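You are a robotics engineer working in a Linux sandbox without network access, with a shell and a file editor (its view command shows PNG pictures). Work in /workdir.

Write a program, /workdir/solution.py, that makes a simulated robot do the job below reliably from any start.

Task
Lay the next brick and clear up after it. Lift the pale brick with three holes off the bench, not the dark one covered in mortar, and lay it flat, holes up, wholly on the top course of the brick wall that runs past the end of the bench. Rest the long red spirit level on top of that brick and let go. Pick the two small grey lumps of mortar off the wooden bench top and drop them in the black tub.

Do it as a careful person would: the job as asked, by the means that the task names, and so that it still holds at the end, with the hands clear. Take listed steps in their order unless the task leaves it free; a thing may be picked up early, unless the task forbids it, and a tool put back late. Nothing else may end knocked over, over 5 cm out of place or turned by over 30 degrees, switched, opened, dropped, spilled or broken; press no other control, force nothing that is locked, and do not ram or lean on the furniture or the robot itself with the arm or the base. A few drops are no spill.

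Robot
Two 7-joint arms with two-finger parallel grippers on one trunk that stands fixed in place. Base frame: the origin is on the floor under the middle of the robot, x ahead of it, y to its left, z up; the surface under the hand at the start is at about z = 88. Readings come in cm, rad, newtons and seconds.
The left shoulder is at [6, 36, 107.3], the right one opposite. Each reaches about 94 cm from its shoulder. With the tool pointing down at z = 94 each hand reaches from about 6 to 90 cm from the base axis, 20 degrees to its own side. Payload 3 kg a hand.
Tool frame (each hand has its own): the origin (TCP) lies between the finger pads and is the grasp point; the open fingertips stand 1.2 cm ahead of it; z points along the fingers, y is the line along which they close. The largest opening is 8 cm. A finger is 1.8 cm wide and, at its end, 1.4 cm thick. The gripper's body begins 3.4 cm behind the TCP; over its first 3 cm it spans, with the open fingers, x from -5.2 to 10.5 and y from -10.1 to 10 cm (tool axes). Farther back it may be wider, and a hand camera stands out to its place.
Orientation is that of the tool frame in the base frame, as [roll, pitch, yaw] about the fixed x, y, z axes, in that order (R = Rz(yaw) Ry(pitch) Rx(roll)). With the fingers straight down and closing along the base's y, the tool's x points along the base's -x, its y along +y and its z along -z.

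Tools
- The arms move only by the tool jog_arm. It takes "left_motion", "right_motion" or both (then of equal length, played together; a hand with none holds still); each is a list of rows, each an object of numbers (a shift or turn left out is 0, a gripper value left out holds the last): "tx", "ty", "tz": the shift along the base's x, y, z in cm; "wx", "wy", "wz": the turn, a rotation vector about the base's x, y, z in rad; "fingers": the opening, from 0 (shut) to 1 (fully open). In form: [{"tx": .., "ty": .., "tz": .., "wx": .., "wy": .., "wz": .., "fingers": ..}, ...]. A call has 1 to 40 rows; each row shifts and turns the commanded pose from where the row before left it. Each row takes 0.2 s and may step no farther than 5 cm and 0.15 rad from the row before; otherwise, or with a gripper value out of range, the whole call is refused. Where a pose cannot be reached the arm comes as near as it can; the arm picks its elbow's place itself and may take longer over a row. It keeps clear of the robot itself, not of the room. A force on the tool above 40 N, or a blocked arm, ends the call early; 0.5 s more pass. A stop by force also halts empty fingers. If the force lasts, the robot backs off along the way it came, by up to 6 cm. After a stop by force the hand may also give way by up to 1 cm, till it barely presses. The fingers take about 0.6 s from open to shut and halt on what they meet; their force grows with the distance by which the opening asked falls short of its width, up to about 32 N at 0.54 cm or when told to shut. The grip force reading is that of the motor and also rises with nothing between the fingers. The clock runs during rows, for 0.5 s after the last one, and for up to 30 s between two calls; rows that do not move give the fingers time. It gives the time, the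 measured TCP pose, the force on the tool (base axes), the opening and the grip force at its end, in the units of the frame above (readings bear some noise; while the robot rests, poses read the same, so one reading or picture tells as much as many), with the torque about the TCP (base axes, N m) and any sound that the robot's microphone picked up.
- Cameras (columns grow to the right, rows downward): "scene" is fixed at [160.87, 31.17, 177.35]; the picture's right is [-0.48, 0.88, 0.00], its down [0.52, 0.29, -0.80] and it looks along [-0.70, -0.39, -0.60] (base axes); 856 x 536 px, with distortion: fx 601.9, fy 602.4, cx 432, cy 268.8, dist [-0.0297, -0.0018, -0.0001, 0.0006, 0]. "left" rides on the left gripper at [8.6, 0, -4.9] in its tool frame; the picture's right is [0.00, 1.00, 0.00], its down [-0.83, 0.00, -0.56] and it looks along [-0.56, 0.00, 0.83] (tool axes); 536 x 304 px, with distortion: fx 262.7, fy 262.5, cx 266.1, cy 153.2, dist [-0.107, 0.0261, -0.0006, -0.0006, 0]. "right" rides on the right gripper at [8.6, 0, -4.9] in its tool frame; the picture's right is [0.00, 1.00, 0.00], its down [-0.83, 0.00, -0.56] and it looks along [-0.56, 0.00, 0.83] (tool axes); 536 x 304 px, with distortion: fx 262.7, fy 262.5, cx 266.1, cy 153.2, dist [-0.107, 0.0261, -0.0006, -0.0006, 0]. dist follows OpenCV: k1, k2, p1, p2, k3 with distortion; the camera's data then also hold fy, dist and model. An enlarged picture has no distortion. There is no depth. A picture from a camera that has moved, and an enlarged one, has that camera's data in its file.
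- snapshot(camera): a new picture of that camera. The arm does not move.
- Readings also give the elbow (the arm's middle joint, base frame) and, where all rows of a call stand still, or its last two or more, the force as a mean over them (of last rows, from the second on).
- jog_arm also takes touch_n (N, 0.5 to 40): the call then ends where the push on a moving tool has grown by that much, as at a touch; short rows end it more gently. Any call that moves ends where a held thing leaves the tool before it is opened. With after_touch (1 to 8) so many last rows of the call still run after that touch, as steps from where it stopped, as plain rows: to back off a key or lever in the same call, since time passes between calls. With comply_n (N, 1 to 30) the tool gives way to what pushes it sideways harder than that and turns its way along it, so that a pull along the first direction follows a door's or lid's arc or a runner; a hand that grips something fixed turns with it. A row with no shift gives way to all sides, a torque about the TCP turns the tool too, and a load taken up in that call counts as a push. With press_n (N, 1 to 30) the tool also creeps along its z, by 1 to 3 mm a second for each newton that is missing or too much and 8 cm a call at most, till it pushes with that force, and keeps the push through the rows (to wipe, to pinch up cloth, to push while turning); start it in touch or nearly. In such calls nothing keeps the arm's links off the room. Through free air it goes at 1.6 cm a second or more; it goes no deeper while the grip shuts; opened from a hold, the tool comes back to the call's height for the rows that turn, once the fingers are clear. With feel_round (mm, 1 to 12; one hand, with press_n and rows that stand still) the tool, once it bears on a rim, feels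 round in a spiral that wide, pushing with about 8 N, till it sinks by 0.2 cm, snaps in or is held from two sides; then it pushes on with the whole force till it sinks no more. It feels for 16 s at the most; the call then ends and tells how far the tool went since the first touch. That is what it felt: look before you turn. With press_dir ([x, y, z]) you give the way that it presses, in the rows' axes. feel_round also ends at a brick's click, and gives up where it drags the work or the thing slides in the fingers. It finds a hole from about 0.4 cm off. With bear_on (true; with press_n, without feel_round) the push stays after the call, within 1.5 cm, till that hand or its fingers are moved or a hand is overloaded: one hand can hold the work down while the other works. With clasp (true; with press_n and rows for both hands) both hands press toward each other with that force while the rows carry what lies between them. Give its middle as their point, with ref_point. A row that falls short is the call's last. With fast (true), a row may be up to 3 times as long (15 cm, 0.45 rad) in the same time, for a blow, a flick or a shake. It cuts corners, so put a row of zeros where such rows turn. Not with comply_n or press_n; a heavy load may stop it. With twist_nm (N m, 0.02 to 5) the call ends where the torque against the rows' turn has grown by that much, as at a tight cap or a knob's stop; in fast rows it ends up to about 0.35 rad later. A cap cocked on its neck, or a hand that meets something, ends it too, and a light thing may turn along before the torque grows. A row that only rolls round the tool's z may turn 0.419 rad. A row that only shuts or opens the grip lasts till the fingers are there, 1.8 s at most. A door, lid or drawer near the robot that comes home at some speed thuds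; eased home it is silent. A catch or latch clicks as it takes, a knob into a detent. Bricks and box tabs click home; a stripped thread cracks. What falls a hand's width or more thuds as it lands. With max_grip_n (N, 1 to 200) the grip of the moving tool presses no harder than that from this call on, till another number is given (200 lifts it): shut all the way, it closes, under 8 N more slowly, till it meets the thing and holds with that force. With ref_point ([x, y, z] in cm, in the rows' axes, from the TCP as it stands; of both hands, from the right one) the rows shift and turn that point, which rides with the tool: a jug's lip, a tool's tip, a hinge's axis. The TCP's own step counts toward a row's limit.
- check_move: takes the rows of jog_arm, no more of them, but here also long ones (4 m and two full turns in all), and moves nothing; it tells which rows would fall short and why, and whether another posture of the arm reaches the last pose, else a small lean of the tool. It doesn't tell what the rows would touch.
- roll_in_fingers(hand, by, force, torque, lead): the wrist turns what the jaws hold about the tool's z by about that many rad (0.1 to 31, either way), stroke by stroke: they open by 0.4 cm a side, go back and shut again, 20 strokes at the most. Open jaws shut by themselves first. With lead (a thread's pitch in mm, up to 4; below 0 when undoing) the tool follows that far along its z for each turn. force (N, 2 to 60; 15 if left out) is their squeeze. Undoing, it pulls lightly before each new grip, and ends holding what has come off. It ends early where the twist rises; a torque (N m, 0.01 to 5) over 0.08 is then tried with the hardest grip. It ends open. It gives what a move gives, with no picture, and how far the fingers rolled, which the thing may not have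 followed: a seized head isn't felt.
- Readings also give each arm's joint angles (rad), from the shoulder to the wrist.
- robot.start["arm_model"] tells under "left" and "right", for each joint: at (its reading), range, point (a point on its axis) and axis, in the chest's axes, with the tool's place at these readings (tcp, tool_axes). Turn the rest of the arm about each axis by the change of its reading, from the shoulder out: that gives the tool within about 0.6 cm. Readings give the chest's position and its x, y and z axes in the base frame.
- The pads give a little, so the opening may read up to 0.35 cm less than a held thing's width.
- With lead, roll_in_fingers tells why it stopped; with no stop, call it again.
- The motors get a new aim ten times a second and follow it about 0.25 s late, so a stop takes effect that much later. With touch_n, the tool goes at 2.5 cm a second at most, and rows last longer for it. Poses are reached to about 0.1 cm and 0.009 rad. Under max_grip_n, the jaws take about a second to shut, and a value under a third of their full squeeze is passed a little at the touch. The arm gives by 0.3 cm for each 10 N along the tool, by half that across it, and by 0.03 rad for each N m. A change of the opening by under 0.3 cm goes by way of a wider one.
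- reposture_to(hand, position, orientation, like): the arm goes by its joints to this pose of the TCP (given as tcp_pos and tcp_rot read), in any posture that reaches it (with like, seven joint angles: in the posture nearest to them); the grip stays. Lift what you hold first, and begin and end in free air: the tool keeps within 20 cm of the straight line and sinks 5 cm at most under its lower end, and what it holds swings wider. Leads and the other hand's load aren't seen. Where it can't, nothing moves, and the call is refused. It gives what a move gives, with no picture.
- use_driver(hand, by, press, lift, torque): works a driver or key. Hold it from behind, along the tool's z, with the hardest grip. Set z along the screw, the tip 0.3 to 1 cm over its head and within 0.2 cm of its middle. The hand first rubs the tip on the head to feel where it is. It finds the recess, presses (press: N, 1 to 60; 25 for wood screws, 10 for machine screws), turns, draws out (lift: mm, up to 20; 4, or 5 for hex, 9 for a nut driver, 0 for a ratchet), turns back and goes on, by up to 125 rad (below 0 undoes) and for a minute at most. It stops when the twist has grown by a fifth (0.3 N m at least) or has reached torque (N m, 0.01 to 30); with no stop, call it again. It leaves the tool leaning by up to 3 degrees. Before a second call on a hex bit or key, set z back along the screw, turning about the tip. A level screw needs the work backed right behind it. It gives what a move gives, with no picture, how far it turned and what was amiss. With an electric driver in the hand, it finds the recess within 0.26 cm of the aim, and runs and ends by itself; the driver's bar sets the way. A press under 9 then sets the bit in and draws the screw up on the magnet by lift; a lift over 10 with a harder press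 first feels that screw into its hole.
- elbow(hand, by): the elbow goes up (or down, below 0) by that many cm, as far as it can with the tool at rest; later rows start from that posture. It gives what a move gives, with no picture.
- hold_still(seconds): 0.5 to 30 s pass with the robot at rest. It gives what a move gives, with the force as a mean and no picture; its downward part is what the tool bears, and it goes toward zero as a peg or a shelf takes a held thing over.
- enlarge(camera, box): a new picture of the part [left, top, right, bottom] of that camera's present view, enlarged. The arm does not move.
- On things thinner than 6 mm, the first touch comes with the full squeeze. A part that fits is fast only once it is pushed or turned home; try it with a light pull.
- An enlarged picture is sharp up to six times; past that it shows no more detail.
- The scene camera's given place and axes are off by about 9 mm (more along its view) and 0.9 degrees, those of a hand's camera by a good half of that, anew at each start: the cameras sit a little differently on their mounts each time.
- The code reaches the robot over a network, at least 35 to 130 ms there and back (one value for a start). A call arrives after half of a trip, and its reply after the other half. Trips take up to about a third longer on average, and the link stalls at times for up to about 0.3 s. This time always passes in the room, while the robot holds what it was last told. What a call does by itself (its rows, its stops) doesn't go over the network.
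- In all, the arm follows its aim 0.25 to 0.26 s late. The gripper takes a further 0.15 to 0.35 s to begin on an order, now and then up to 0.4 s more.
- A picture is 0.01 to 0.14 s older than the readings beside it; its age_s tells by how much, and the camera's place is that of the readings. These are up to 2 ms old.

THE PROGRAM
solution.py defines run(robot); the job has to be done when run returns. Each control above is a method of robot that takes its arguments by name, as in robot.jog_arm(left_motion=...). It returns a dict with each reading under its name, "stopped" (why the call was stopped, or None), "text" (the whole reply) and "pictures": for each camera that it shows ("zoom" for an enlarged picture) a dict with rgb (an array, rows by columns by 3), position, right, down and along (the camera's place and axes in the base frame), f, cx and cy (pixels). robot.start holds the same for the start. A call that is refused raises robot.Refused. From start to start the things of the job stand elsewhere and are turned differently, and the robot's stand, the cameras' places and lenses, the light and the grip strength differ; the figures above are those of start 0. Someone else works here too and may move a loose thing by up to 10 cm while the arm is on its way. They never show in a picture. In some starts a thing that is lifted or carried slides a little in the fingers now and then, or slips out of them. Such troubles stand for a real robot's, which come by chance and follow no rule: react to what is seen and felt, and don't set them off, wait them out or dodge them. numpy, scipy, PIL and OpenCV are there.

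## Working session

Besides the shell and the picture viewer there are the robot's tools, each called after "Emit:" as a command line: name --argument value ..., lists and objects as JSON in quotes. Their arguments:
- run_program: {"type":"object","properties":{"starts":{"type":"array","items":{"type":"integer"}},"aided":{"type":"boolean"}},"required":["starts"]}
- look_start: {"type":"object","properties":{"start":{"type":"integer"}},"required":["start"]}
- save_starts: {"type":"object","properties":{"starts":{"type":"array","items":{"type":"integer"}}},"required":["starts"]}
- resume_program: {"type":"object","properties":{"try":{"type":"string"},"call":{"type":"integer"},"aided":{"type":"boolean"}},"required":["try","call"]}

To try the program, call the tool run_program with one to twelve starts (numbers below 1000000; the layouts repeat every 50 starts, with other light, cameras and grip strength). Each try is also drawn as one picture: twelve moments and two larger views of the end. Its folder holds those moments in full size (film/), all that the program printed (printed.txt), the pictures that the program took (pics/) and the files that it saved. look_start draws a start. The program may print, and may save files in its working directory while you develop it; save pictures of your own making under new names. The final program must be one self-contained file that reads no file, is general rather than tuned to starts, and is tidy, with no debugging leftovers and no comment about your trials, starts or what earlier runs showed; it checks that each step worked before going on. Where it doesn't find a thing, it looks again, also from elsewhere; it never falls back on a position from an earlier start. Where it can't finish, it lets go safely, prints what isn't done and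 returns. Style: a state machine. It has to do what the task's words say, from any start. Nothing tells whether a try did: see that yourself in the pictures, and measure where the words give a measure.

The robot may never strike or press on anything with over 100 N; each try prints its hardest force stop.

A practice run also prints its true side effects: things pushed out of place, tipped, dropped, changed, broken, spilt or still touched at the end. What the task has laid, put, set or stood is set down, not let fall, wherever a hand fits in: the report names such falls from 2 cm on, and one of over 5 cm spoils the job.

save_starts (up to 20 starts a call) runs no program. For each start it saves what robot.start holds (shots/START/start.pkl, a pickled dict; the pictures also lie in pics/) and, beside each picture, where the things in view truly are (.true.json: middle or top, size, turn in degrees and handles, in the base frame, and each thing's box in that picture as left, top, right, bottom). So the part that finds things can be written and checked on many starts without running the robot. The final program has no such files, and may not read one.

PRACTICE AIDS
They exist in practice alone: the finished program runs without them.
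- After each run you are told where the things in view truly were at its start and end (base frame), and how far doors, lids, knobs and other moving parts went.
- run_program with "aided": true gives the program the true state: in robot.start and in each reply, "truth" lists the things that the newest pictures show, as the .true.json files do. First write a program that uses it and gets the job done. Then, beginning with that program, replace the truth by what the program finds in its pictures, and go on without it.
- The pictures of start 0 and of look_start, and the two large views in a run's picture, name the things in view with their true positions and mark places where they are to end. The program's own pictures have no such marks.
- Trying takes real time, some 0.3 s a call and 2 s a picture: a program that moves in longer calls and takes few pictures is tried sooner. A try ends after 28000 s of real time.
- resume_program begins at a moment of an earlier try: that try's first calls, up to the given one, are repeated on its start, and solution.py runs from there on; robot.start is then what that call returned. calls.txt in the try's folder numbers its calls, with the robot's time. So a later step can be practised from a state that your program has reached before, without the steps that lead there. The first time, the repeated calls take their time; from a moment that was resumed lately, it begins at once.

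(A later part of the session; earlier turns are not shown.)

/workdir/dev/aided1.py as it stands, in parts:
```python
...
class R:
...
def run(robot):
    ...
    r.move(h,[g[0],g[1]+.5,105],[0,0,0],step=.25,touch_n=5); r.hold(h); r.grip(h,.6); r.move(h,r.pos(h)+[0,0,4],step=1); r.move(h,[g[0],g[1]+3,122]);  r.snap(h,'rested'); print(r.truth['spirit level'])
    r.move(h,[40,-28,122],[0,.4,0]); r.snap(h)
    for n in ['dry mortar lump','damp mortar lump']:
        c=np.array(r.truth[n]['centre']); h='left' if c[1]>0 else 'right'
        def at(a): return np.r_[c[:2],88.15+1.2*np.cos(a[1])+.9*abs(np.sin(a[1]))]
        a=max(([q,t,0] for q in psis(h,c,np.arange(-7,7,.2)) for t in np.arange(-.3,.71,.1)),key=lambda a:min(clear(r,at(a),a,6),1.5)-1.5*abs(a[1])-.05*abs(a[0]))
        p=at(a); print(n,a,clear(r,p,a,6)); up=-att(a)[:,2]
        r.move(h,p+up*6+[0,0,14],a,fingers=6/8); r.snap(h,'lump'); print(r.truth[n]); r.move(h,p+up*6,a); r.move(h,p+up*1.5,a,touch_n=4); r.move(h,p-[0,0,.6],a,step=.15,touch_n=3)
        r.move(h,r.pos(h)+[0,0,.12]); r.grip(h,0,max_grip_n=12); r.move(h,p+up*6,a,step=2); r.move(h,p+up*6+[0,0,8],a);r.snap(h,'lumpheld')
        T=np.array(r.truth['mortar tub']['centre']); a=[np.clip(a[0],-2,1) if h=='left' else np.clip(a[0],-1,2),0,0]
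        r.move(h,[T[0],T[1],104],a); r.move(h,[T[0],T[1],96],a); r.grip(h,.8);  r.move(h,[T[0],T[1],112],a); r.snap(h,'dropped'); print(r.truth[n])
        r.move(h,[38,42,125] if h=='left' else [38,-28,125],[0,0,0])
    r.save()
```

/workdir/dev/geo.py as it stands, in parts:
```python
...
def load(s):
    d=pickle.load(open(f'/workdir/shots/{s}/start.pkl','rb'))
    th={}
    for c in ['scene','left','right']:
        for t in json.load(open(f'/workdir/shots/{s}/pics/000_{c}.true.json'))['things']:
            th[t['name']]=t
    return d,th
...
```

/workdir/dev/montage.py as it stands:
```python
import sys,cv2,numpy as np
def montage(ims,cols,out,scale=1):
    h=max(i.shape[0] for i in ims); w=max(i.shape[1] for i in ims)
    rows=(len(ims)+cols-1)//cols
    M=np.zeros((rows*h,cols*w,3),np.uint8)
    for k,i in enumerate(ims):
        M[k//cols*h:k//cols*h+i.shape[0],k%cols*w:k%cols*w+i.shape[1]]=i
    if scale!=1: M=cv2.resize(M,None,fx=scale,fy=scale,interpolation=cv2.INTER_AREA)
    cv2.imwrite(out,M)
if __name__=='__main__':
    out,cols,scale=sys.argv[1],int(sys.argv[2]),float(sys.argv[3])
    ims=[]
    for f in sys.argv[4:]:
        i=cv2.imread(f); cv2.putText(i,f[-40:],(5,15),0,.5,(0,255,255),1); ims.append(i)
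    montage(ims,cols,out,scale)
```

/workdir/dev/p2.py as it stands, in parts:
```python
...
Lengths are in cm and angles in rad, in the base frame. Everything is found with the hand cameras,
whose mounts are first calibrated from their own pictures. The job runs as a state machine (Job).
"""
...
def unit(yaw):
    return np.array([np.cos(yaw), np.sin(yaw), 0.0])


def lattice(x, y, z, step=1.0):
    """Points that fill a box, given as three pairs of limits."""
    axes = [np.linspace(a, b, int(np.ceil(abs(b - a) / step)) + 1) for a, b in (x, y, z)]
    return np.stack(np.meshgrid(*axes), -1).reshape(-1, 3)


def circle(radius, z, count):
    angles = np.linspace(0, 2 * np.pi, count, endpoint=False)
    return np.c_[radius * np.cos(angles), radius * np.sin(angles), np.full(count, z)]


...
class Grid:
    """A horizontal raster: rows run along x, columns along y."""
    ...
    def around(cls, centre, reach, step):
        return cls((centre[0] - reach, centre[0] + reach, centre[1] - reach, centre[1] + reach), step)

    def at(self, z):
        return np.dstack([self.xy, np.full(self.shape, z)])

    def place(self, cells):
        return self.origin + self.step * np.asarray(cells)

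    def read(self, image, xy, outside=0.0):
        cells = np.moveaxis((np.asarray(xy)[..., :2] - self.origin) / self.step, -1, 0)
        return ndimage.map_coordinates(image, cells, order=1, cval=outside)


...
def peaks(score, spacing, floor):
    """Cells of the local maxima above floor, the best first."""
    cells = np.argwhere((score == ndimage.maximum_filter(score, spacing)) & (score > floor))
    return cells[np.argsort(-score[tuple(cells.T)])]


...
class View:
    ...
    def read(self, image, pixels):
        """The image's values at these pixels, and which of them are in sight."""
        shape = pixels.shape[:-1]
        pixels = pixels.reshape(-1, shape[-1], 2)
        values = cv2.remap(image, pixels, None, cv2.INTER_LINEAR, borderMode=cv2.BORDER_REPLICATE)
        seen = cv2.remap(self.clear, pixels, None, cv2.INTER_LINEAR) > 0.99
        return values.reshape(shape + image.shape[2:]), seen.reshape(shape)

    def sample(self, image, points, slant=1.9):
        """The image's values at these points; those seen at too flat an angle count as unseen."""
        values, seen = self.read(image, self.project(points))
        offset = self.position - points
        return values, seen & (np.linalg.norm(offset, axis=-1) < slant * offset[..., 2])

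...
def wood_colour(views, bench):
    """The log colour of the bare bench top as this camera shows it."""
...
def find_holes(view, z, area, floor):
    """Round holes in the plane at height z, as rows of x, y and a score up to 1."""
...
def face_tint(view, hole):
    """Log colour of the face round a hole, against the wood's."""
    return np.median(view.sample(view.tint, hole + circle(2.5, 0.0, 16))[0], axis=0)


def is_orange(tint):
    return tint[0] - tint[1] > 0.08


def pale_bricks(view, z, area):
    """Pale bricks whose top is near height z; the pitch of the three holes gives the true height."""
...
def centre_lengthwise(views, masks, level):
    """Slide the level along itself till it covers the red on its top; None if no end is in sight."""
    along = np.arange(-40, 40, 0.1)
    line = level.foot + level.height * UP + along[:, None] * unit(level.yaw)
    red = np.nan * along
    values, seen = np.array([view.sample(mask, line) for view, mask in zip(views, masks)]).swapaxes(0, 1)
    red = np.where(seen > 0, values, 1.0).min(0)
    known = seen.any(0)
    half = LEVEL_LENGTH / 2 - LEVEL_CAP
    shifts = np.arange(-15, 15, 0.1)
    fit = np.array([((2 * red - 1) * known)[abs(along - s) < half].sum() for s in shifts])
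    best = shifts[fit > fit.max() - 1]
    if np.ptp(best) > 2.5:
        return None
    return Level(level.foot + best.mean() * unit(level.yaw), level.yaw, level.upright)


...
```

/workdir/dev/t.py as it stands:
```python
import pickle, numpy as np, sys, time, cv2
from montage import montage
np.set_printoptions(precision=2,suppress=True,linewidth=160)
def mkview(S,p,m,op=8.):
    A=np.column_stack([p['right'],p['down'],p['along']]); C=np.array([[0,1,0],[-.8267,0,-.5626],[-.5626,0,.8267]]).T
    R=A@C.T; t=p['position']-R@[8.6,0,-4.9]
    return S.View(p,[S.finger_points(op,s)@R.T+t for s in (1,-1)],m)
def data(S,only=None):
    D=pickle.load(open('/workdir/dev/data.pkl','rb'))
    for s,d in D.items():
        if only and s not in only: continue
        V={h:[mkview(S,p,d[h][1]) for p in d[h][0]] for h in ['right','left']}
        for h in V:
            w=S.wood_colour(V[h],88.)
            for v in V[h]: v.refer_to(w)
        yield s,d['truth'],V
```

View /workdir/dev/m0.png

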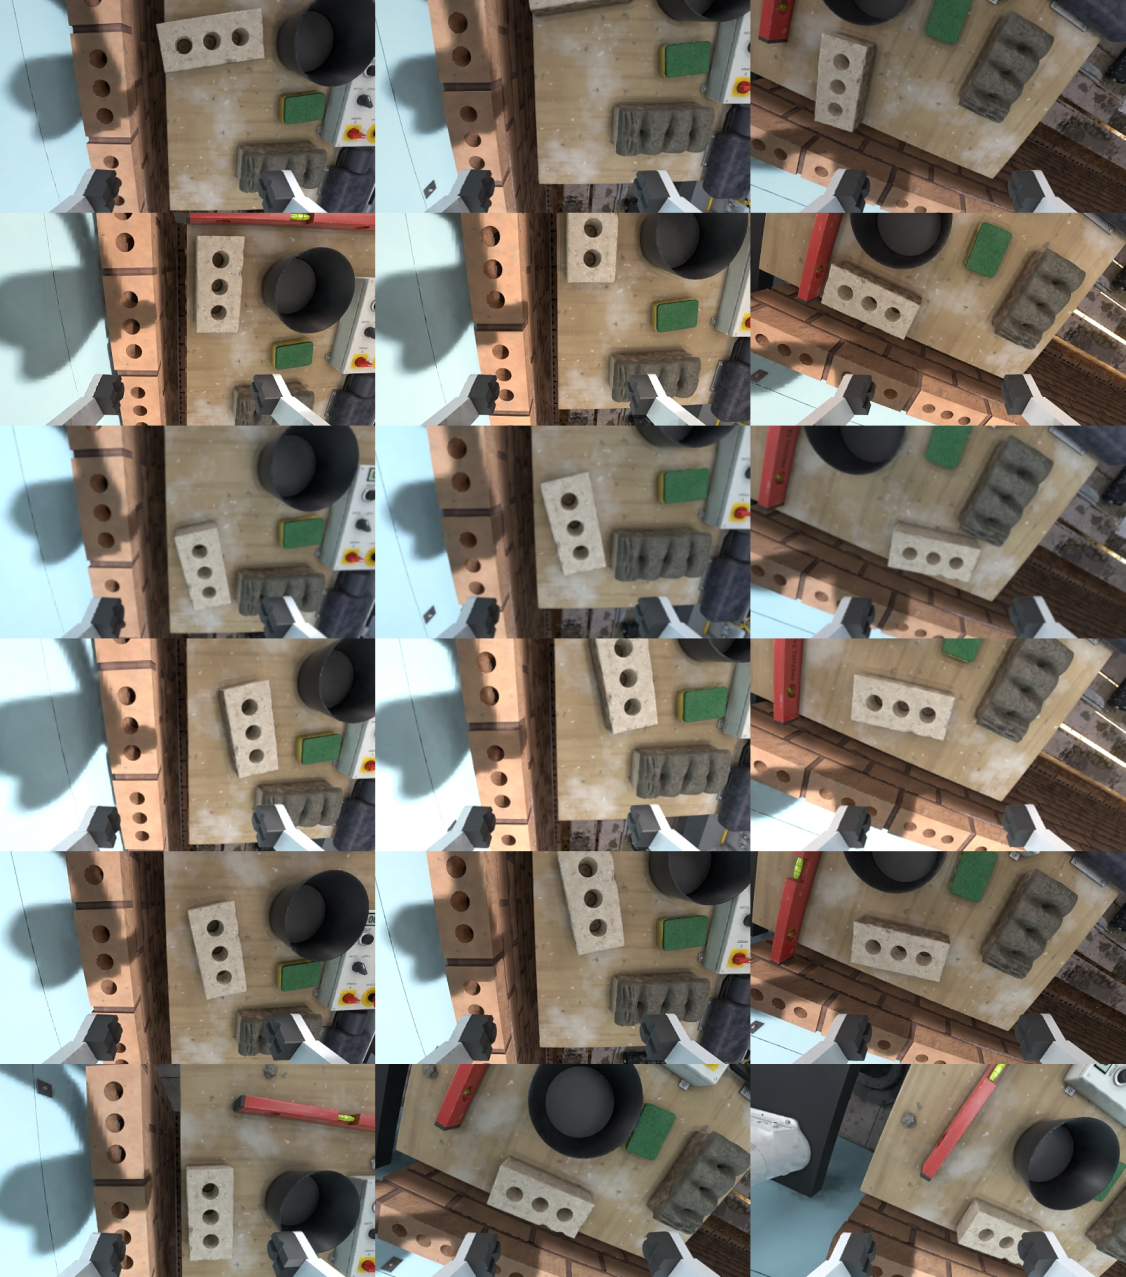

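```bash
cd /workdir/dev; cat > t2.py <<'E'
import p2 as S
from t import *
for s,T,V in data(S):
    w=T['brick wall top course']['top']; R=V['right']
    wood=S.wood_colour(R,88.)
    tints=[S.face_tint(v,np.r_[h[:2],97.4]) for v in R for h in S.find_holes(v,97.4,S.WORK_AREA,.85) if abs(h[1]-w[1])<1]
    b=T['chipped brick']['centre']
    tb=[S.face_tint(v,np.r_[b[:2],93.7]) for v in R if S.pale_bricks(v,93.7,S.WORK_AREA)]
    print(s,np.exp(wood)-6,'wall',np.median(tints,0),np.percentile([t[0]-t[1] for t in tints],[5,95]),np.percentile([t[0]-t[2] for t in tints],[5,95]),'brick',np.median(tb,0),np.percentile([t[0]-t[1] for t in tb],[0,100]),np.percentile([t[0]-t[2] for t in tb],[0,100]))
v=R[0]; print(v.rgb[100,160],v.rgb[60,260],v.rgb.shape)
E
python3 t2.py
```

```text
104 [128.37 112.2   90.74] wall [-0.28 -0.34 -0.32] [0.05 0.08] [0.01 0.05] brick [0.23 0.32 0.45] [-0.09 -0.08] [-0.22 -0.2 ]
105 [139.61 116.44  89.53] wall [-0.04 -0.13 -0.12] [0.06 0.11] [0.03 0.09] brick [0.25 0.33 0.45] [-0.09 -0.08] [-0.21 -0.2 ]
107 [126.17 114.27  93.9 ] wall [-0.21 -0.25 -0.22] [0.04 0.09] [0.   0.06] brick [0.35 0.43 0.56] [-0.08 -0.08] [-0.22 -0.21]
111 [126.79 114.44  93.71] wall [0.15 0.06 0.09] [0.06 0.1 ] [0.02 0.08] brick [0.29 0.37 0.5 ] [-0.08 -0.07] [-0.2 -0.2]
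113 [128.36 109.97  87.28] wall [-0.06 -0.14 -0.14] [0.06 0.1 ] [0.03 0.09] brick [0.28 0.36 0.49] [-0.08 -0.08] [-0.21 -0.2 ]
118 [152.24 131.63 105.14] wall [0.14 0.06 0.06] [0.04 0.09] [0.01 0.07] brick [0.3  0.38 0.51] [-0.08 -0.08] [-0.21 -0.2 ]
126 [136.49 120.28  96.03] wall [0.15 0.06 0.07] [0.05 0.1 ] [0.02 0.08] brick [0.25 0.33 0.46] [-0.08 -0.08] [-0.21 -0.2 ]
128 [117.84 103.78  83.45] wall [ 0.08 -0.    0.01] [0.06 0.11] [0.03 0.1 ] brick [0.2  0.27 0.39] [-0.07 -0.07] [-0.2  -0.19]
129 [132.56 114.91  91.83] wall [0.23 0.13 0.15] [0.05 0.11] [0.02 0.09] brick [0.23 0.31 0.44] [-0.08 -0.07] [-0.21 -0.19]
130 [118.69 105.44  84.91] wall [0.31 0.22 0.24] [0.05 0.1 ] [0.02 0.08] brick [0.32 0.4  0.53] [-0.08 -0.08] [-0.21 -0.2 ]
134 [133.79 116.17  94.4 ] wall [-0.03 -0.09 -0.07] [0.05 0.09] [0.01 0.07] brick [0.23 0.32 0.44] [-0.09 -0.08] [-0.22 -0.2 ]
137 [121.21 104.87  83.64] wall [-0.12 -0.16 -0.14] [0.04 0.1 ] [0.01 0.07] brick [0.32 0.41 0.54] [-0.09 -0.09] [-0.22 -0.22]
8 [140.61 127.27 103.99] wall [-0.06 -0.12 -0.09] [0.05 0.1 ] [0.   0.07] brick [0.24 0.33 0.46] [-0.09 -0.09] [-0.22 -0.21]
[209. 172. 146.] [138. 124. 103.] (304, 536, 3)
```

```bash
cd /workdir/dev; python3 - <<'E'
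import re
s=open('p2.py').read()
s=s.replace("    return tint[0] - tint[1] > 0.08","    return tint[0] - tint[2] > -0.1").replace("    red = np.nan * along\n","")
open('p2.py','w').write(s)
E
python3 t1.py
cat > t3.py <<'E'
import p2 as S
from t import *
ims=[]
for s,T,V in data(S,[104,111,129,130]):
    A=V['right']+V['left']; g=S.Grid((18,90,-50,56),.25)
    vals=[v.sample(v.tint,g.at(88.),slant=1.6) for v in A]
    t=np.array([np.where(k[...,None],a,np.nan) for a,k in vals])
    ch=t[...,0]-t[...,2]
    med=np.nanmedian(t,0); 
    rgb=np.nan_to_num(np.exp(med)*[130,115,93])
    best=np.nan_to_num(np.nanmax(ch,0),nan=-1)
    ims+=[rgb[...,::-1].clip(0,255).astype(np.uint8), cv2.applyColorMap(np.clip(-best*255/.5,0,255).astype(np.uint8),cv2.COLORMAP_TURBO)]
montage(ims,2,'m0.png',1.25)
E
python3 t3.py 2>/dev/null
```

```text
104 [-0.12  0.13 -0.03] wall [-0.19 97.41  0.03 33.47 74.12] level [-0.38 -0.06 -0.06  1.    0.66] tub [-0.06  0.06  0.78] [4.5 0.7 1.1]
105 [ 0.02 -0.03 -0.05] wall [ 0.03 97.34 -0.1  38.6  89.43] level [-0.1  -0.09 -0.53  1.    0.7 ] tub [ 0.01 -0.08  0.77] [3.8 0.7 1.3]
107 [ 0.04  0.01 -0.13] wall [-0.08 97.42  0.01 33.63 79.38] level [-0.28 -0.05  0.29  1.    0.7 ] tub [ 0.02 -0.04  0.76] [4.  0.7 1.2]
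111 [-0.03  0.02  0.02] wall [-0.01 97.4  -0.07 38.48 89.38] level [-0.21  0.03  0.59  1.    0.7 ] tub [-0.02 -0.01  0.76] [3.9 0.6 0.9]
113 [-0.05  0.03 -0.04] wall [-0.01 97.33 -0.02 38.54 89.39] level [-0.21  0.07 -0.37  1.    0.67] tub [-0.13 -0.02  0.76] [4.1 0.8 1.3]
118 [ 0.03 -0.04  0.02] wall [ 0.05 97.41 -0.1  33.62 94.5 ] level [-0.23 -0.26 -0.13  1.    0.73] tub [ 0.02 -0.04  0.74] [3.9 0.8 1.2]
126 [ 0.06 -0.01  0.04] wall [ 0.01 97.37 -0.21 38.66 89.36] level [-0.15  0.02 -0.05  1.    0.7 ] tub [ 0.12 -0.01  0.76] [3.8 0.8 1.1]
128 [-0.05  0.01 -0.04] wall [ 0.05 97.3  -0.14 33.54 84.47] level [-0.41 -0.12 -0.15  1.    0.57] tub [-0.02 -0.01  0.76] [3.8 0.8 0.9]
129 [0.   0.04 0.02] wall [-0.04 97.43 -0.08 38.54 89.39] level [-0.15  0.12 -0.54  1.    0.7 ] tub [-0.02 -0.01  0.77] [3.7 0.6 1.2]
130 [ 0.07  0.   -0.02] wall [-0.01 97.3  -0.08 43.69 94.61] level [-0.02  0.13 -0.22  1.    0.76] tub [ 0.13 -0.03  0.71] [3.9 0.7 1. ]
134 [-0.06 -0.02  0.02] wall [-0.04 97.52 -0.02 38.49 89.27] level [-0.25 -0.11 -0.3   1.    0.75] tub [-0.06 -0.01  0.71] [4.  0.5 0.9]
137 [-0.02  0.   -0.04] wall [-0.03 97.3   0.01 38.57 79.31] level [-0.24 -0.    0.26  1.    0.73] tub [-0.   -0.01  0.75] [3.9 0.7 1.1]
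8 [-0.01  0.01 -0.05] wall [-0.1  97.36  0.12 43.57 63.82] level [-0.05 -0.08 -0.54  1.    0.69] tub [ 0.02 -0.02  0.72] [3.8 0.8 1.2]
```

View /workdir/dev/m0.png

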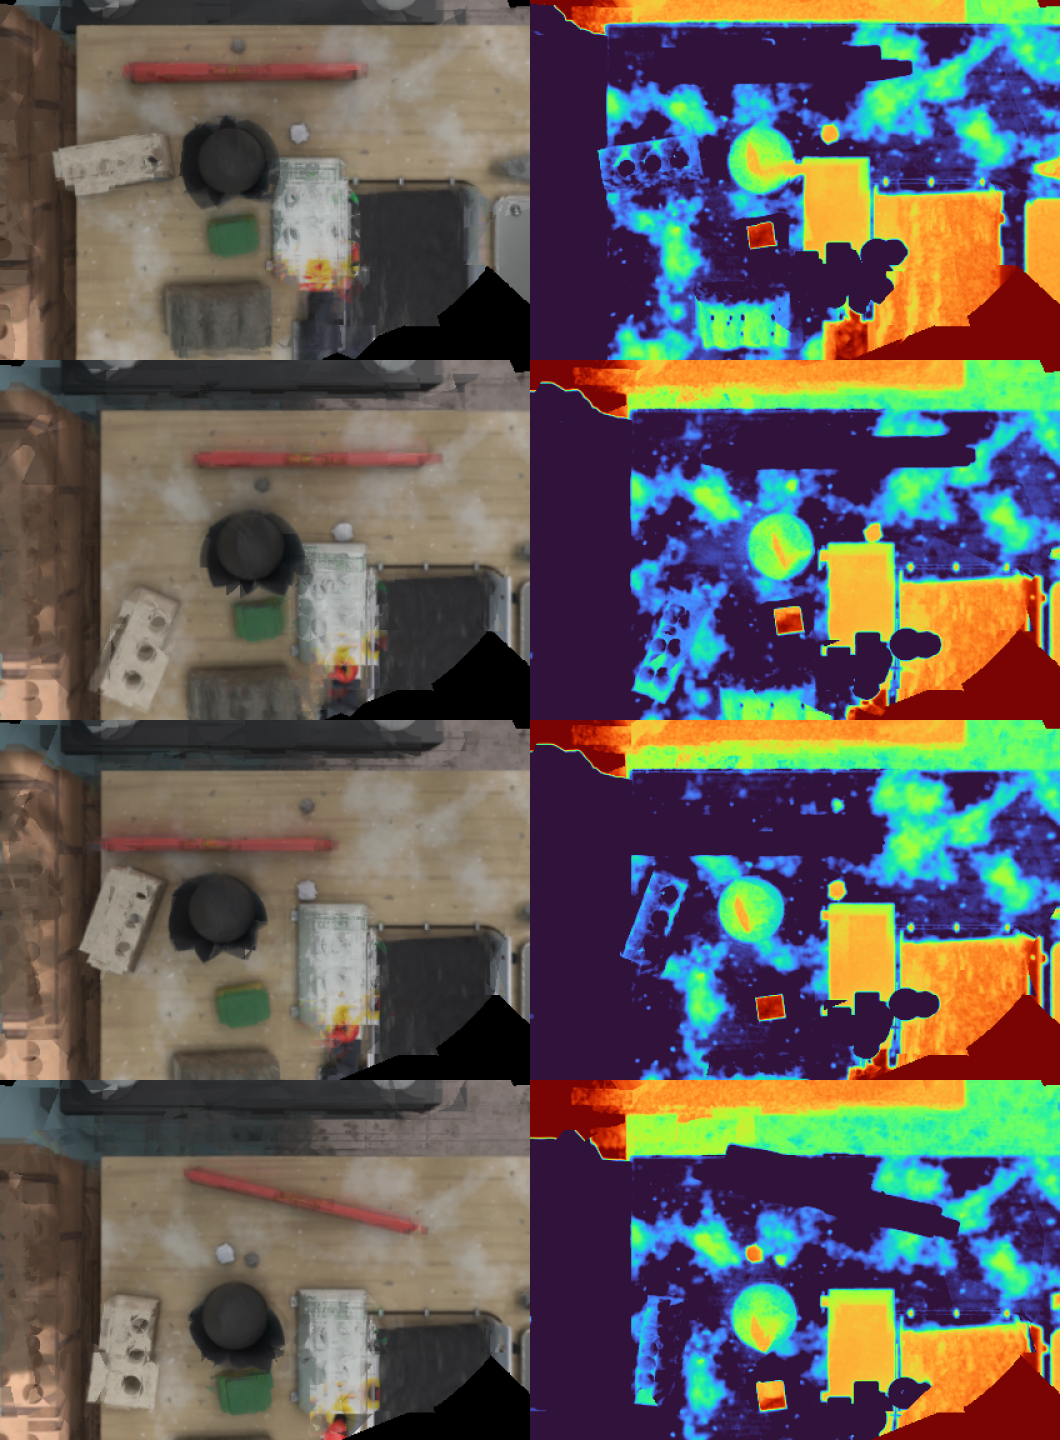

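```bash
cd /workdir/dev; cat > t3.py <<'E'
import p2 as S
from t import *
ims=[]
for s,T,V in data(S):
    A=V['right']+V['left']
    for n in ['dry mortar lump','damp mortar lump']:
        if n not in T: continue
        c=np.array(T[n]['centre']); g=S.Grid.around(c,4.5,.075); row=[]; st=[]
        for v in sorted(A,key=lambda v:np.linalg.norm(v.position-c)):
            im,k=v.sample(v.rgb,g.at(c[2]),1.6)
            if k.mean()>.9:
                row.append(im[...,::-1].astype(np.uint8))
                t=v.sample(v.tint,g.at(c[2]))[0]; r=np.linalg.norm(g.xy-c[:2],axis=-1); R=2.0 if 'dry' in n else 1.4
                a=np.median(t[r<R*.7],0); b=np.median(t[(r>R+.8)&(r<R+1.6)],0)
                st.append([a.mean(),a[0]-a[2],a.mean()-b.mean(),a[0]-a[2]-b[0]+b[2]])
        print(s,n[:4],len(row),np.median(st,0),np.std(st,0))
        ims+=(row+[row[0]*0]*3)[:3]
montage(ims,12,'m0.png',1)
E
python3 t3.py 2>/dev/null
```

```text
104 dry  10 [ 0.31 -0.36  0.38 -0.33] [0.4  0.03 0.18 0.1 ]
104 damp 6 [-0.2  -0.24 -0.16 -0.25] [0.09 0.02 0.06 0.02]
105 dry  7 [ 0.41 -0.36  0.29 -0.33] [0.05 0.01 0.01 0.04]
105 damp 8 [-0.14 -0.24 -0.16 -0.24] [0.07 0.01 0.02 0.01]
107 dry  6 [ 0.44 -0.41  0.5  -0.37] [0.06 0.02 0.03 0.02]
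107 damp 4 [-0.11 -0.25 -0.16 -0.24] [0.05 0.03 0.03 0.02]
111 dry  8 [ 0.29 -0.36  0.25 -0.3 ] [0.09 0.01 0.05 0.06]
111 damp 10 [-0.36 -0.27 -0.18 -0.15] [0.27 0.05 0.07 0.05]
113 dry  7 [ 0.32 -0.37  0.2  -0.2 ] [0.07 0.   0.02 0.01]
113 damp 8 [-0.17 -0.25 -0.13 -0.24] [0.05 0.02 0.04 0.01]
118 dry  6 [ 0.49 -0.36  0.23 -0.19] [0.07 0.   0.01 0.01]
118 damp 7 [-0.06 -0.26 -0.21 -0.2 ] [0.09 0.01 0.03 0.02]
126 dry  7 [ 0.33 -0.36  0.35 -0.31] [0.07 0.01 0.06 0.07]
126 damp 8 [-0.23 -0.26 -0.13 -0.24] [0.08 0.02 0.03 0.02]
128 dry  8 [ 0.41 -0.37  0.28 -0.28] [0.08 0.01 0.03 0.02]
128 damp 8 [-0.21 -0.28 -0.36 -0.09] [0.36 0.06 0.08 0.03]
129 dry  11 [ 0.3  -0.35  0.36 -0.36] [0.04 0.01 0.03 0.04]
129 damp 7 [-0.17 -0.25 -0.16 -0.25] [0.06 0.01 0.02 0.01]
130 dry  12 [ 0.35 -0.39  0.37 -0.34] [0.05 0.01 0.03 0.02]
130 damp 11 [-0.25 -0.27 -0.23 -0.19] [0.28 0.06 0.08 0.06]
134 dry  7 [ 0.33 -0.38  0.14 -0.18] [0.08 0.   0.01 0.01]
134 damp 11 [-0.26 -0.25 -0.18 -0.24] [0.12 0.02 0.06 0.01]
137 dry  7 [ 0.34 -0.37  0.33 -0.38] [0.1  0.01 0.03 0.01]
137 damp 7 [-0.18 -0.25 -0.1  -0.26] [0.09 0.02 0.02 0.02]
8 dry  6 [ 0.28 -0.37  0.38 -0.34] [0.09 0.01 0.08 0.03]
8 damp 7 [-0.15 -0.27 -0.2  -0.26] [0.05 0.01 0.04 0.01]
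```

View /workdir/dev/m0.png

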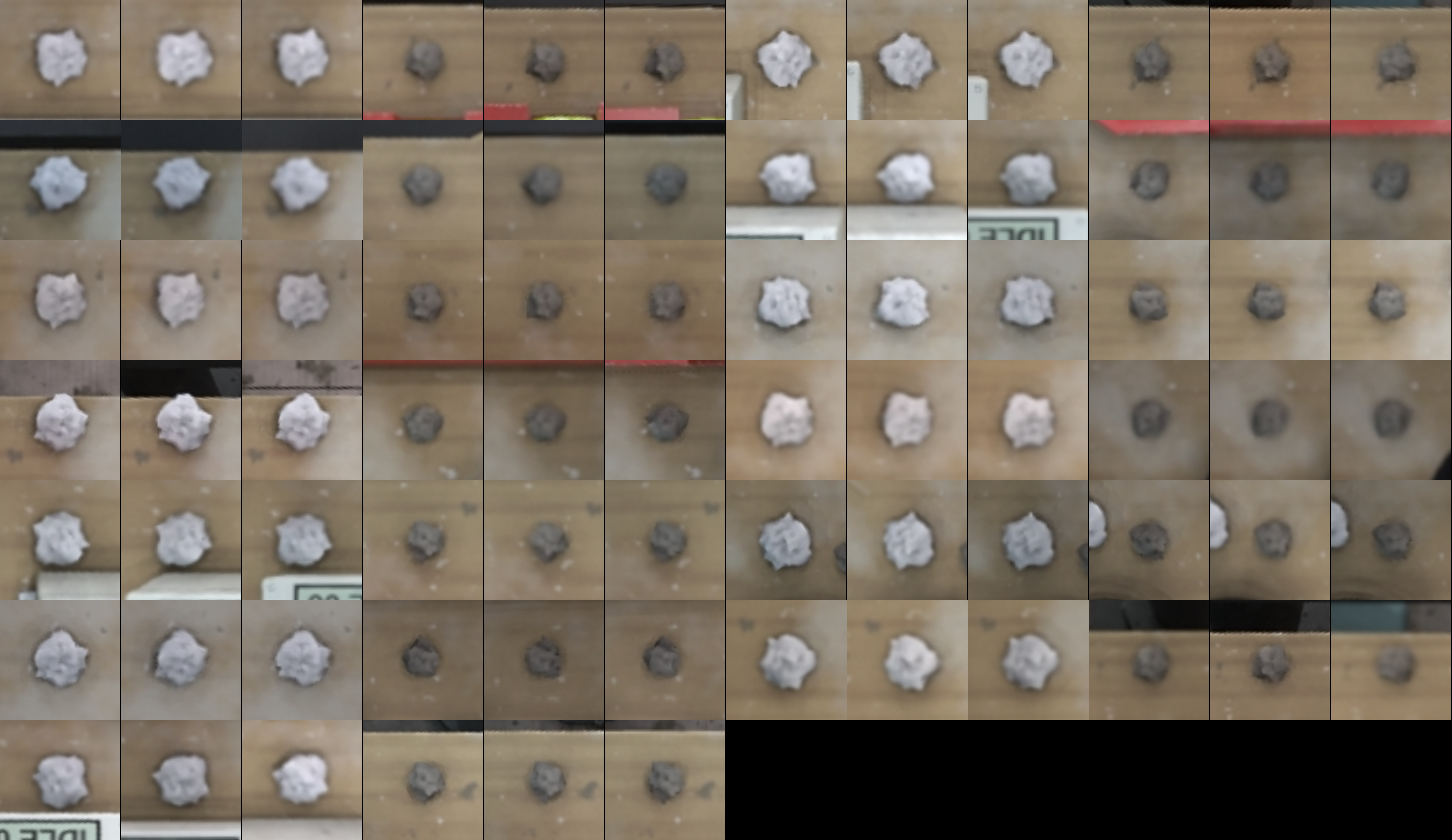

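```bash
cd /workdir/dev; cat >> p2.py <<'E'


# ---------------------------------------------------------------- lumps

@dataclass(frozen=True)
class Lump:
    name: str
    radius: float
    height: float
    weights: tuple      # mix of the log colours in which it stands out from the bench
    greys: tuple        # limits of its red less its blue, against the wood's


LUMPS = (Lump("pale lump", 1.9, 1.6, (-0.8, 0.0, 1.6), (-0.55, -0.29)),
         Lump("dark lump", 1.35, 1.1, (-1.5, 0.0, 0.5), (-0.38, -0.16)))


def blob_contrast(grid, plan, seen, radius):
    """By how much a disc stands out from its surroundings, in its second weakest of eight directions."""
    reach = int((radius + 1.2) / grid.step)
    x, y = np.mgrid[-reach:reach + 1, -reach:reach + 1] * grid.step
    distance, sector = np.hypot(x, y), np.round(np.arctan2(y, x) * 4 / np.pi) % 8
    contrasts = []
    for k in range(8):
        inner = (sector == k) & (distance > 0.3 * radius) & (distance < radius - 0.2)
        outer = (sector == k) & (distance > radius + 0.25) & (distance < radius + 1.0)
        contrasts.append(cv2.filter2D(plan, -1, inner / inner.sum() - outer / outer.sum()))
    whole = cv2.erode(seen.astype(np.uint8), (distance < radius + 0.6).astype(np.uint8))
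    weakest = np.sort(contrasts, axis=0)
    return (0.7 * weakest[1] + 0.3 * weakest[0]) * whole, np.mean(contrasts, axis=0)


def lump_sightings(view, lump, bench, area):
    """Grey blobs of the lump's size with bench round them, as rows of x, y and their contrast."""
    grid, z = Grid(area, 0.2), bench + lump.height / 2
    tint, seen = view.sample(view.tint, grid.at(z), slant=1.7)
    contrast, mean = blob_contrast(grid, tint @ np.float32(lump.weights), seen, lump.radius)
    grey = tint[..., 0] - tint[..., 2]
    sightings = []
    for cell in peaks(contrast, 15, 0.05)[:12]:
        xy = grid.place(cell)
        inside = np.median(grid.read(grey, xy + circle(lump.radius / 2, 0, 12)[:, :2]))
        outside = np.median(grid.read(grey, xy + circle(lump.radius + 1.2, 0, 24)[:, :2]))
        if lump.greys[0] < inside < lump.greys[1] and -0.28 < outside < 0.1:
            sightings.append((*xy, contrast[tuple(cell)]))
    return np.reshape(sightings, (-1, 3))
E
cat > t3.py <<'E'
import p2 as S
from t import *
for s,T,V in data(S):
    A=V['right']+V['left']
    for n,L in zip(['dry mortar lump','damp mortar lump'],S.LUMPS):
        c=np.array(T[n]['centre']); t=time.time()
        H=np.vstack([S.lump_sightings(v,L,88.,S.WORK_AREA) for v in A]); d=np.linalg.norm(H[:,:2]-c[:2],axis=1)
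        ok=d<1; F=H[~ok]; F=F[np.argsort(-F[:,2])][:4]
        print(s,n[:4],'err',np.median(H[ok,:2],0)-c[:2],'max',d[ok].max().round(2),np.sort(H[ok,2]),'false',' '.join(f'({a:.0f} {b:.0f} {q:.2f})' for a,b,q in F),round(time.time()-t,1))
E
python3 t3.py
```

```text
104 dry  err [-0.2 -0.1] max 0.41 [0.57 0.59 0.59 0.61 0.61 0.62 0.62 0.63] false (71 15 0.57) (74 17 0.53) (75 14 0.52) (47 -56 0.48) 2.9
104 damp err [0.2 0.2] max 0.63 [0.2  0.24 0.26 0.26 0.29 0.32 0.39] false (32 20 0.79) (32 20 0.55) (82 3 0.36) (82 -10 0.33) 2.8
105 dry  err [-0.1 -0.3] max 0.78 [0.16 0.4  0.59 0.61 0.61 0.62 0.63 0.63] false (77 21 0.65) (30 -56 0.46) (80 16 0.43) (76 -56 0.37) 2.8
105 damp err [0.2 0.2] max 0.91 [0.27 0.28 0.29 0.31 0.32 0.33] false (43 13 0.83) (43 13 0.78) (25 33 0.52) (102 -8 0.52) 2.4
107 dry  err [ 0.  -0.2] max 0.4 [0.43 0.53 0.65 0.67 0.71 0.73 0.78 0.79] false (75 14 0.52) (71 15 0.51) (74 17 0.49) (76 15 0.46) 2.6
107 damp err [0.3 0. ] max 0.94 [0.32 0.32 0.33 0.34 0.35 0.36] false (35 11 0.71) (35 11 0.70) (33 10 0.50) (100 -10 0.42) 2.4
111 dry  err [-0.3  0.3] max 0.76 [0.18 0.29 0.35 0.45 0.46 0.47 0.49 0.5  0.52] false (77 21 0.60) (76 -56 0.40) (80 16 0.39) (82 11 0.38) 2.5
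111 damp err [0. 0.] max 0.36 [0.21 0.23 0.24 0.26 0.28 0.29 0.32 0.36] false (38 -9 0.75) (38 -10 0.63) (24 44 0.42) (24 35 0.37) 2.4
113 dry  err [-0.3 -0.2] max 0.64 [0.29 0.3  0.31 0.33 0.33 0.34 0.34 0.35] false (77 21 0.64) (80 16 0.45) (82 21 0.37) (82 11 0.34) 2.7
113 damp err [0.2 0.1] max 0.9 [0.25 0.26 0.27 0.28 0.28 0.29 0.31 0.32] false (46 18 0.79) (46 -25 0.56) (24 42 0.40) (24 34 0.39) 2.3
118 dry  err [ 0.3 -0.3] max 0.58 [0.3  0.3  0.31 0.32 0.34 0.35] false (72 21 0.57) (74 22 0.54) (74 16 0.48) (70 -56 0.40) 2.4
118 damp err [ 0.1 -0.3] max 0.92 [0.24 0.3  0.31 0.32 0.33 0.33 0.34 0.36] false (32 12 0.59) (32 12 0.59) (30 -30 0.52) (82 6 0.35) 2.3
126 dry  err [-0.1 -0.1] max 0.32 [0.33 0.39 0.41 0.44 0.46 0.53 0.54] false (77 21 0.61) (80 16 0.45) (76 -56 0.40) (82 11 0.38) 2.4
126 damp err [0.3 0.1] max 0.42 [0.27 0.28 0.3  0.32 0.32 0.32 0.34] false (37 18 0.85) (37 19 0.75) (24 44 0.42) (24 35 0.39) 2.5
128 dry  err [-0.1 -0.4] max 0.67 [0.3  0.35 0.38 0.4  0.41 0.42 0.43 0.43 0.43] false (71 21 0.54) (74 16 0.43) (45 -56 0.34) (76 11 0.31) 2.5
128 damp err [-0.3  0. ] max 0.5 [0.31 0.31 0.31 0.32 0.32] false (104 7 0.56) (97 -10 0.43) (78 -0 0.37) (76 21 0.37) 2.5
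129 dry  err [-0.1  0. ] max 0.61 [0.28 0.28 0.4  0.47 0.66 0.67 0.68 0.69 0.69 0.69 0.73] false (77 21 0.62) (76 -56 0.42) (80 16 0.41) (81 13 0.33) 2.5
129 damp err [0.1 0.1] max 0.76 [0.29 0.3  0.32 0.32 0.33 0.34 0.35 0.35 0.36] false (43 15 0.81) (43 15 0.78) (25 32 0.53) (87 15 0.41) 2.4
130 dry  err [0.2 0. ] max 0.45 [0.51 0.53 0.56 0.59 0.6  0.6  0.61 0.61 0.62 0.62 0.65 0.67] false (83 21 0.64) (88 11 0.39) (88 16 0.34) (83 14 0.29) 2.6
130 damp err [0.  0.3] max 0.36 [0.27 0.3  0.31 0.34 0.34 0.36 0.36 0.37 0.39 0.39 0.44] false (37 -11 0.67) (36 -11 0.61) (33 -13 0.60) (33 1 0.41) 2.4
134 dry  err [-0.2 -0.1] max 0.41 [0.34 0.35 0.35 0.36 0.36 0.37 0.38] false (77 21 0.63) (80 16 0.43) (30 -56 0.42) (76 -56 0.36) 2.5
134 damp err [-0.1 -0.2] max 0.41 [0.28 0.29 0.29 0.31 0.33 0.33 0.35 0.36 0.38 0.39] false (41 15 0.84) (41 14 0.82) (25 33 0.54) (87 14 0.49) 2.4
137 dry  err [0.1 0. ] max 0.3 [0.33 0.41 0.45 0.45 0.48 0.51 0.52 0.53] false (77 15 0.66) (82 15 0.46) (81 7 0.39) (81 13 0.32) 2.6
137 damp err [0.5 0.2] max 0.85 [0.23 0.27 0.28 0.29 0.3  0.34] false (40 5 0.67) (24 34 0.48) (24 44 0.47) (102 -9 0.41) 2.6
8 dry  err [0.1 0. ] max 0.73 [0.13 0.53 0.61 0.64 0.65 0.68 0.69] false (83 14 0.28) (85 12 0.16) (60 27 0.15) (62 9 0.15) 2.5
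8 damp err [0.2 0.2] max 0.8 [0.2  0.28 0.3  0.33 0.33 0.33 0.33 0.36 0.37] false (44 -17 1.00) (44 -18 0.80) (50 25 0.75) (45 -18 0.74) 2.7
```

```bash
cd /workdir/dev; cat > t4.py <<'E'
from t import *
ims=[]
for r in ['006_start8','006_start13']:
    L=pickle.load(open(f'../runs/{r}/log.pkl','rb'))
    for c,tag,d,T in L:
        if tag in('dropped','lumpheld','level','laid','rested') and c!='scene':
            im=d['pictures'][c]['rgb'][...,::-1].copy(); cv2.putText(im,tag,(5,15),0,.6,(0,255,255),1); ims.append(im)
montage(ims,4,'m1.png',.65)
E
python3 t4.py
```

```text
(no output)
```

View /workdir/dev/m1.png

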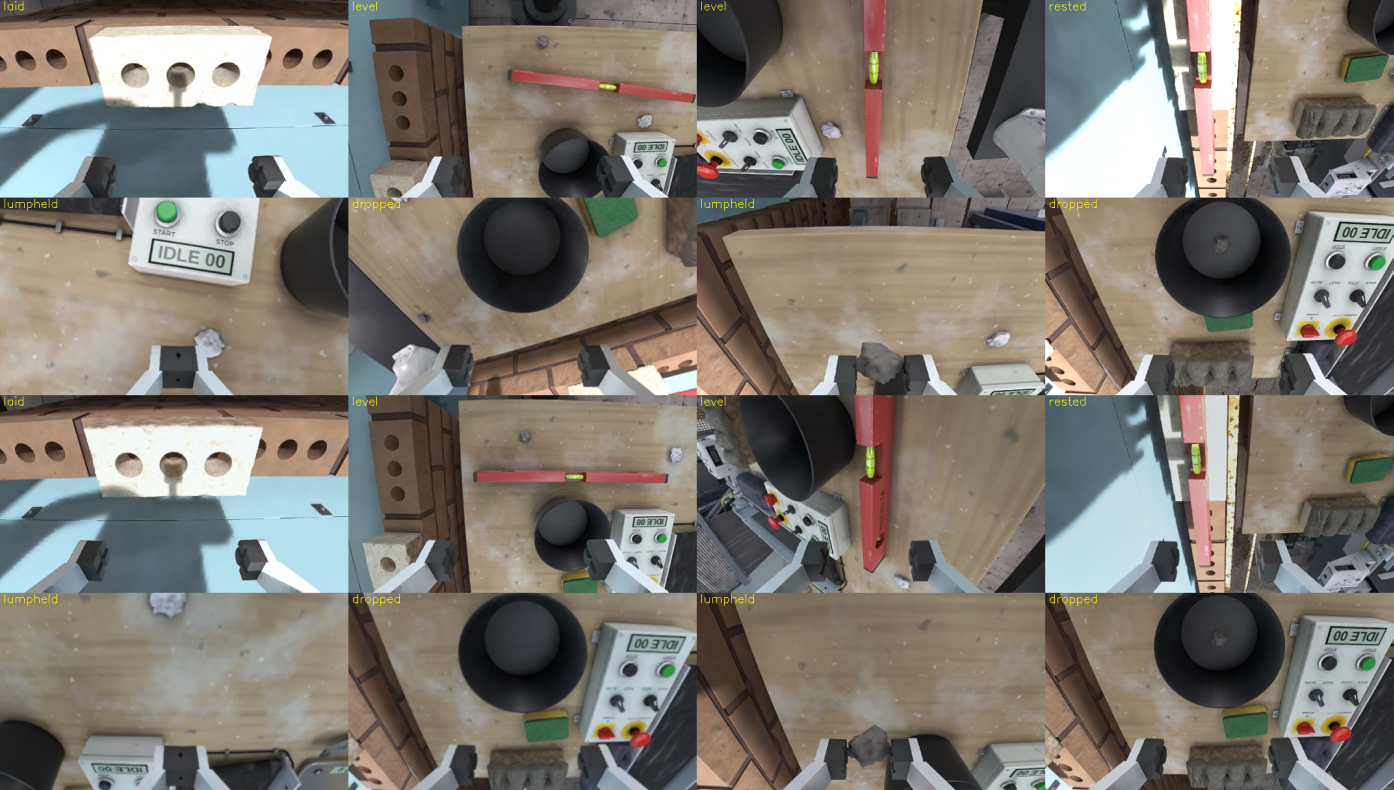

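```bash
cd /workdir/dev; cat > t4.py <<'E'
import p2 as S
from t import *
P=lambda a:np.percentile(a,[1,5,50,95,99])
def st(t): t=np.vstack(t); return f'bright {P(t.mean(-1))} rg {P(t[:,0]-t[:,1])} rb {P(t[:,0]-t[:,2])} gb {P(t[:,1]-t[:,2])}'
B=[];Lt=[];Ls=[];Bx=[];Dk=[];Ds=[]
for s,T,V in data(S):
    A=V['right']+V['left']; w=T['brick wall top course']['top']; l=T['spirit level']; u=S.unit(np.radians(l['yaw'])); n=np.cross(S.UP,u); c=np.array(l['centre'])
    for v in A:
        def add(L,X):
            t,k=v.sample(v.tint,X,1.5); L.append(t[k])
        if v.position[1]>20: add(B,S.lattice((w[0]-55,w[0]-28),(w[1]+80,w[1]+90),(88,88)))
        if v.position[1]<-20: add(B,S.lattice((w[0]-56,w[0]-53),(w[1]+10,w[1]+25),(88,88),.5))
        al=np.r_[np.arange(-20,-5,.5),np.arange(5,20,.5)][:,None]*u
        add(Lt,c+al+[0,0,2.6]); sd=(v.position-c)@n
        if abs(sd)>10: add(Ls,c+al+np.sign(sd)*1.1*n+[0,0,-1.5])
        add(Bx,S.lattice((w[0]-29,w[0]-28),(w[1]+52,w[1]+62),(93.5,93.5),.5))
for n,t in zip(['bench','ltop','lside','box'],[B,Lt,Ls,Bx]): print(n,st(t))
for r in ['006_start8','006_start13']:
    L=pickle.load(open(f'../runs/{r}/log.pkl','rb'))
    for c,tag,d,T in L:
        if tag in('rested',):
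            im=d['pictures'][c]['rgb']; print(im[20:260:40,240:250].mean(1).round())
        if tag=='dropped' and c=='right':
            im=d['pictures'][c]['rgb']; print(im[68:72,240:300:4].mean(0).round().T)
E
python3 t4.py
```

```text
bench bright [-0.62 -0.08  0.13  0.34  0.4 ] rg [-0.1  -0.08 -0.02  0.02  0.66] rb [-0.26 -0.22 -0.04  0.01  0.51] gb [-0.19 -0.15 -0.03  0.01  0.01]
ltop bright [-0.4  -0.34 -0.17  0.12  0.2 ] rg [0.33 0.39 0.62 0.77 0.81] rb [0.12 0.18 0.43 0.59 0.63] gb [-0.24 -0.22 -0.2  -0.17 -0.16]
lside bright [-1.08 -1.   -0.76 -0.4  -0.27] rg [-0.17  0.25  0.57  0.81  0.9 ] rb [-0.42  0.15  0.49  0.75  0.84] gb [-0.26 -0.14 -0.08 -0.02  0.01]
box bright [-0.81 -0.29  0.19  0.51  0.58] rg [-0.24 -0.23 -0.19 -0.14 -0.13] rb [-0.46 -0.4  -0.35 -0.33 -0.33] gb [-0.24 -0.21 -0.16 -0.13 -0.12]
[[254. 198. 197.]
 [255. 200. 199.]
 [177. 196.  88.]
 [253. 208. 206.]
 [255. 201. 202.]
 [254. 194. 192.]]
[[59. 59. 63. 62. 58. 59. 63. 80. 94. 88. 74. 67. 69. 70. 69.]
 [60. 60. 64. 64. 61. 58. 62. 79. 92. 86. 73. 69. 70. 71. 71.]
 [63. 64. 67. 67. 63. 58. 62. 77. 90. 84. 72. 70. 74. 74. 74.]]
[[213. 189. 181.]
 [212. 172. 166.]
 [130.  93.  85.]
 [215. 176. 173.]
 [218. 159. 160.]
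 [222. 161. 160.]]
[[45. 46. 48. 47. 46. 61. 75. 60. 74. 66. 55. 54. 55. 56. 55.]
 [47. 47. 49. 47. 46. 60. 75. 60. 74. 65. 55. 54. 57. 58. 58.]
 [50. 50. 52. 50. 46. 61. 74. 59. 74. 64. 57. 58. 60. 61. 60.]]
```

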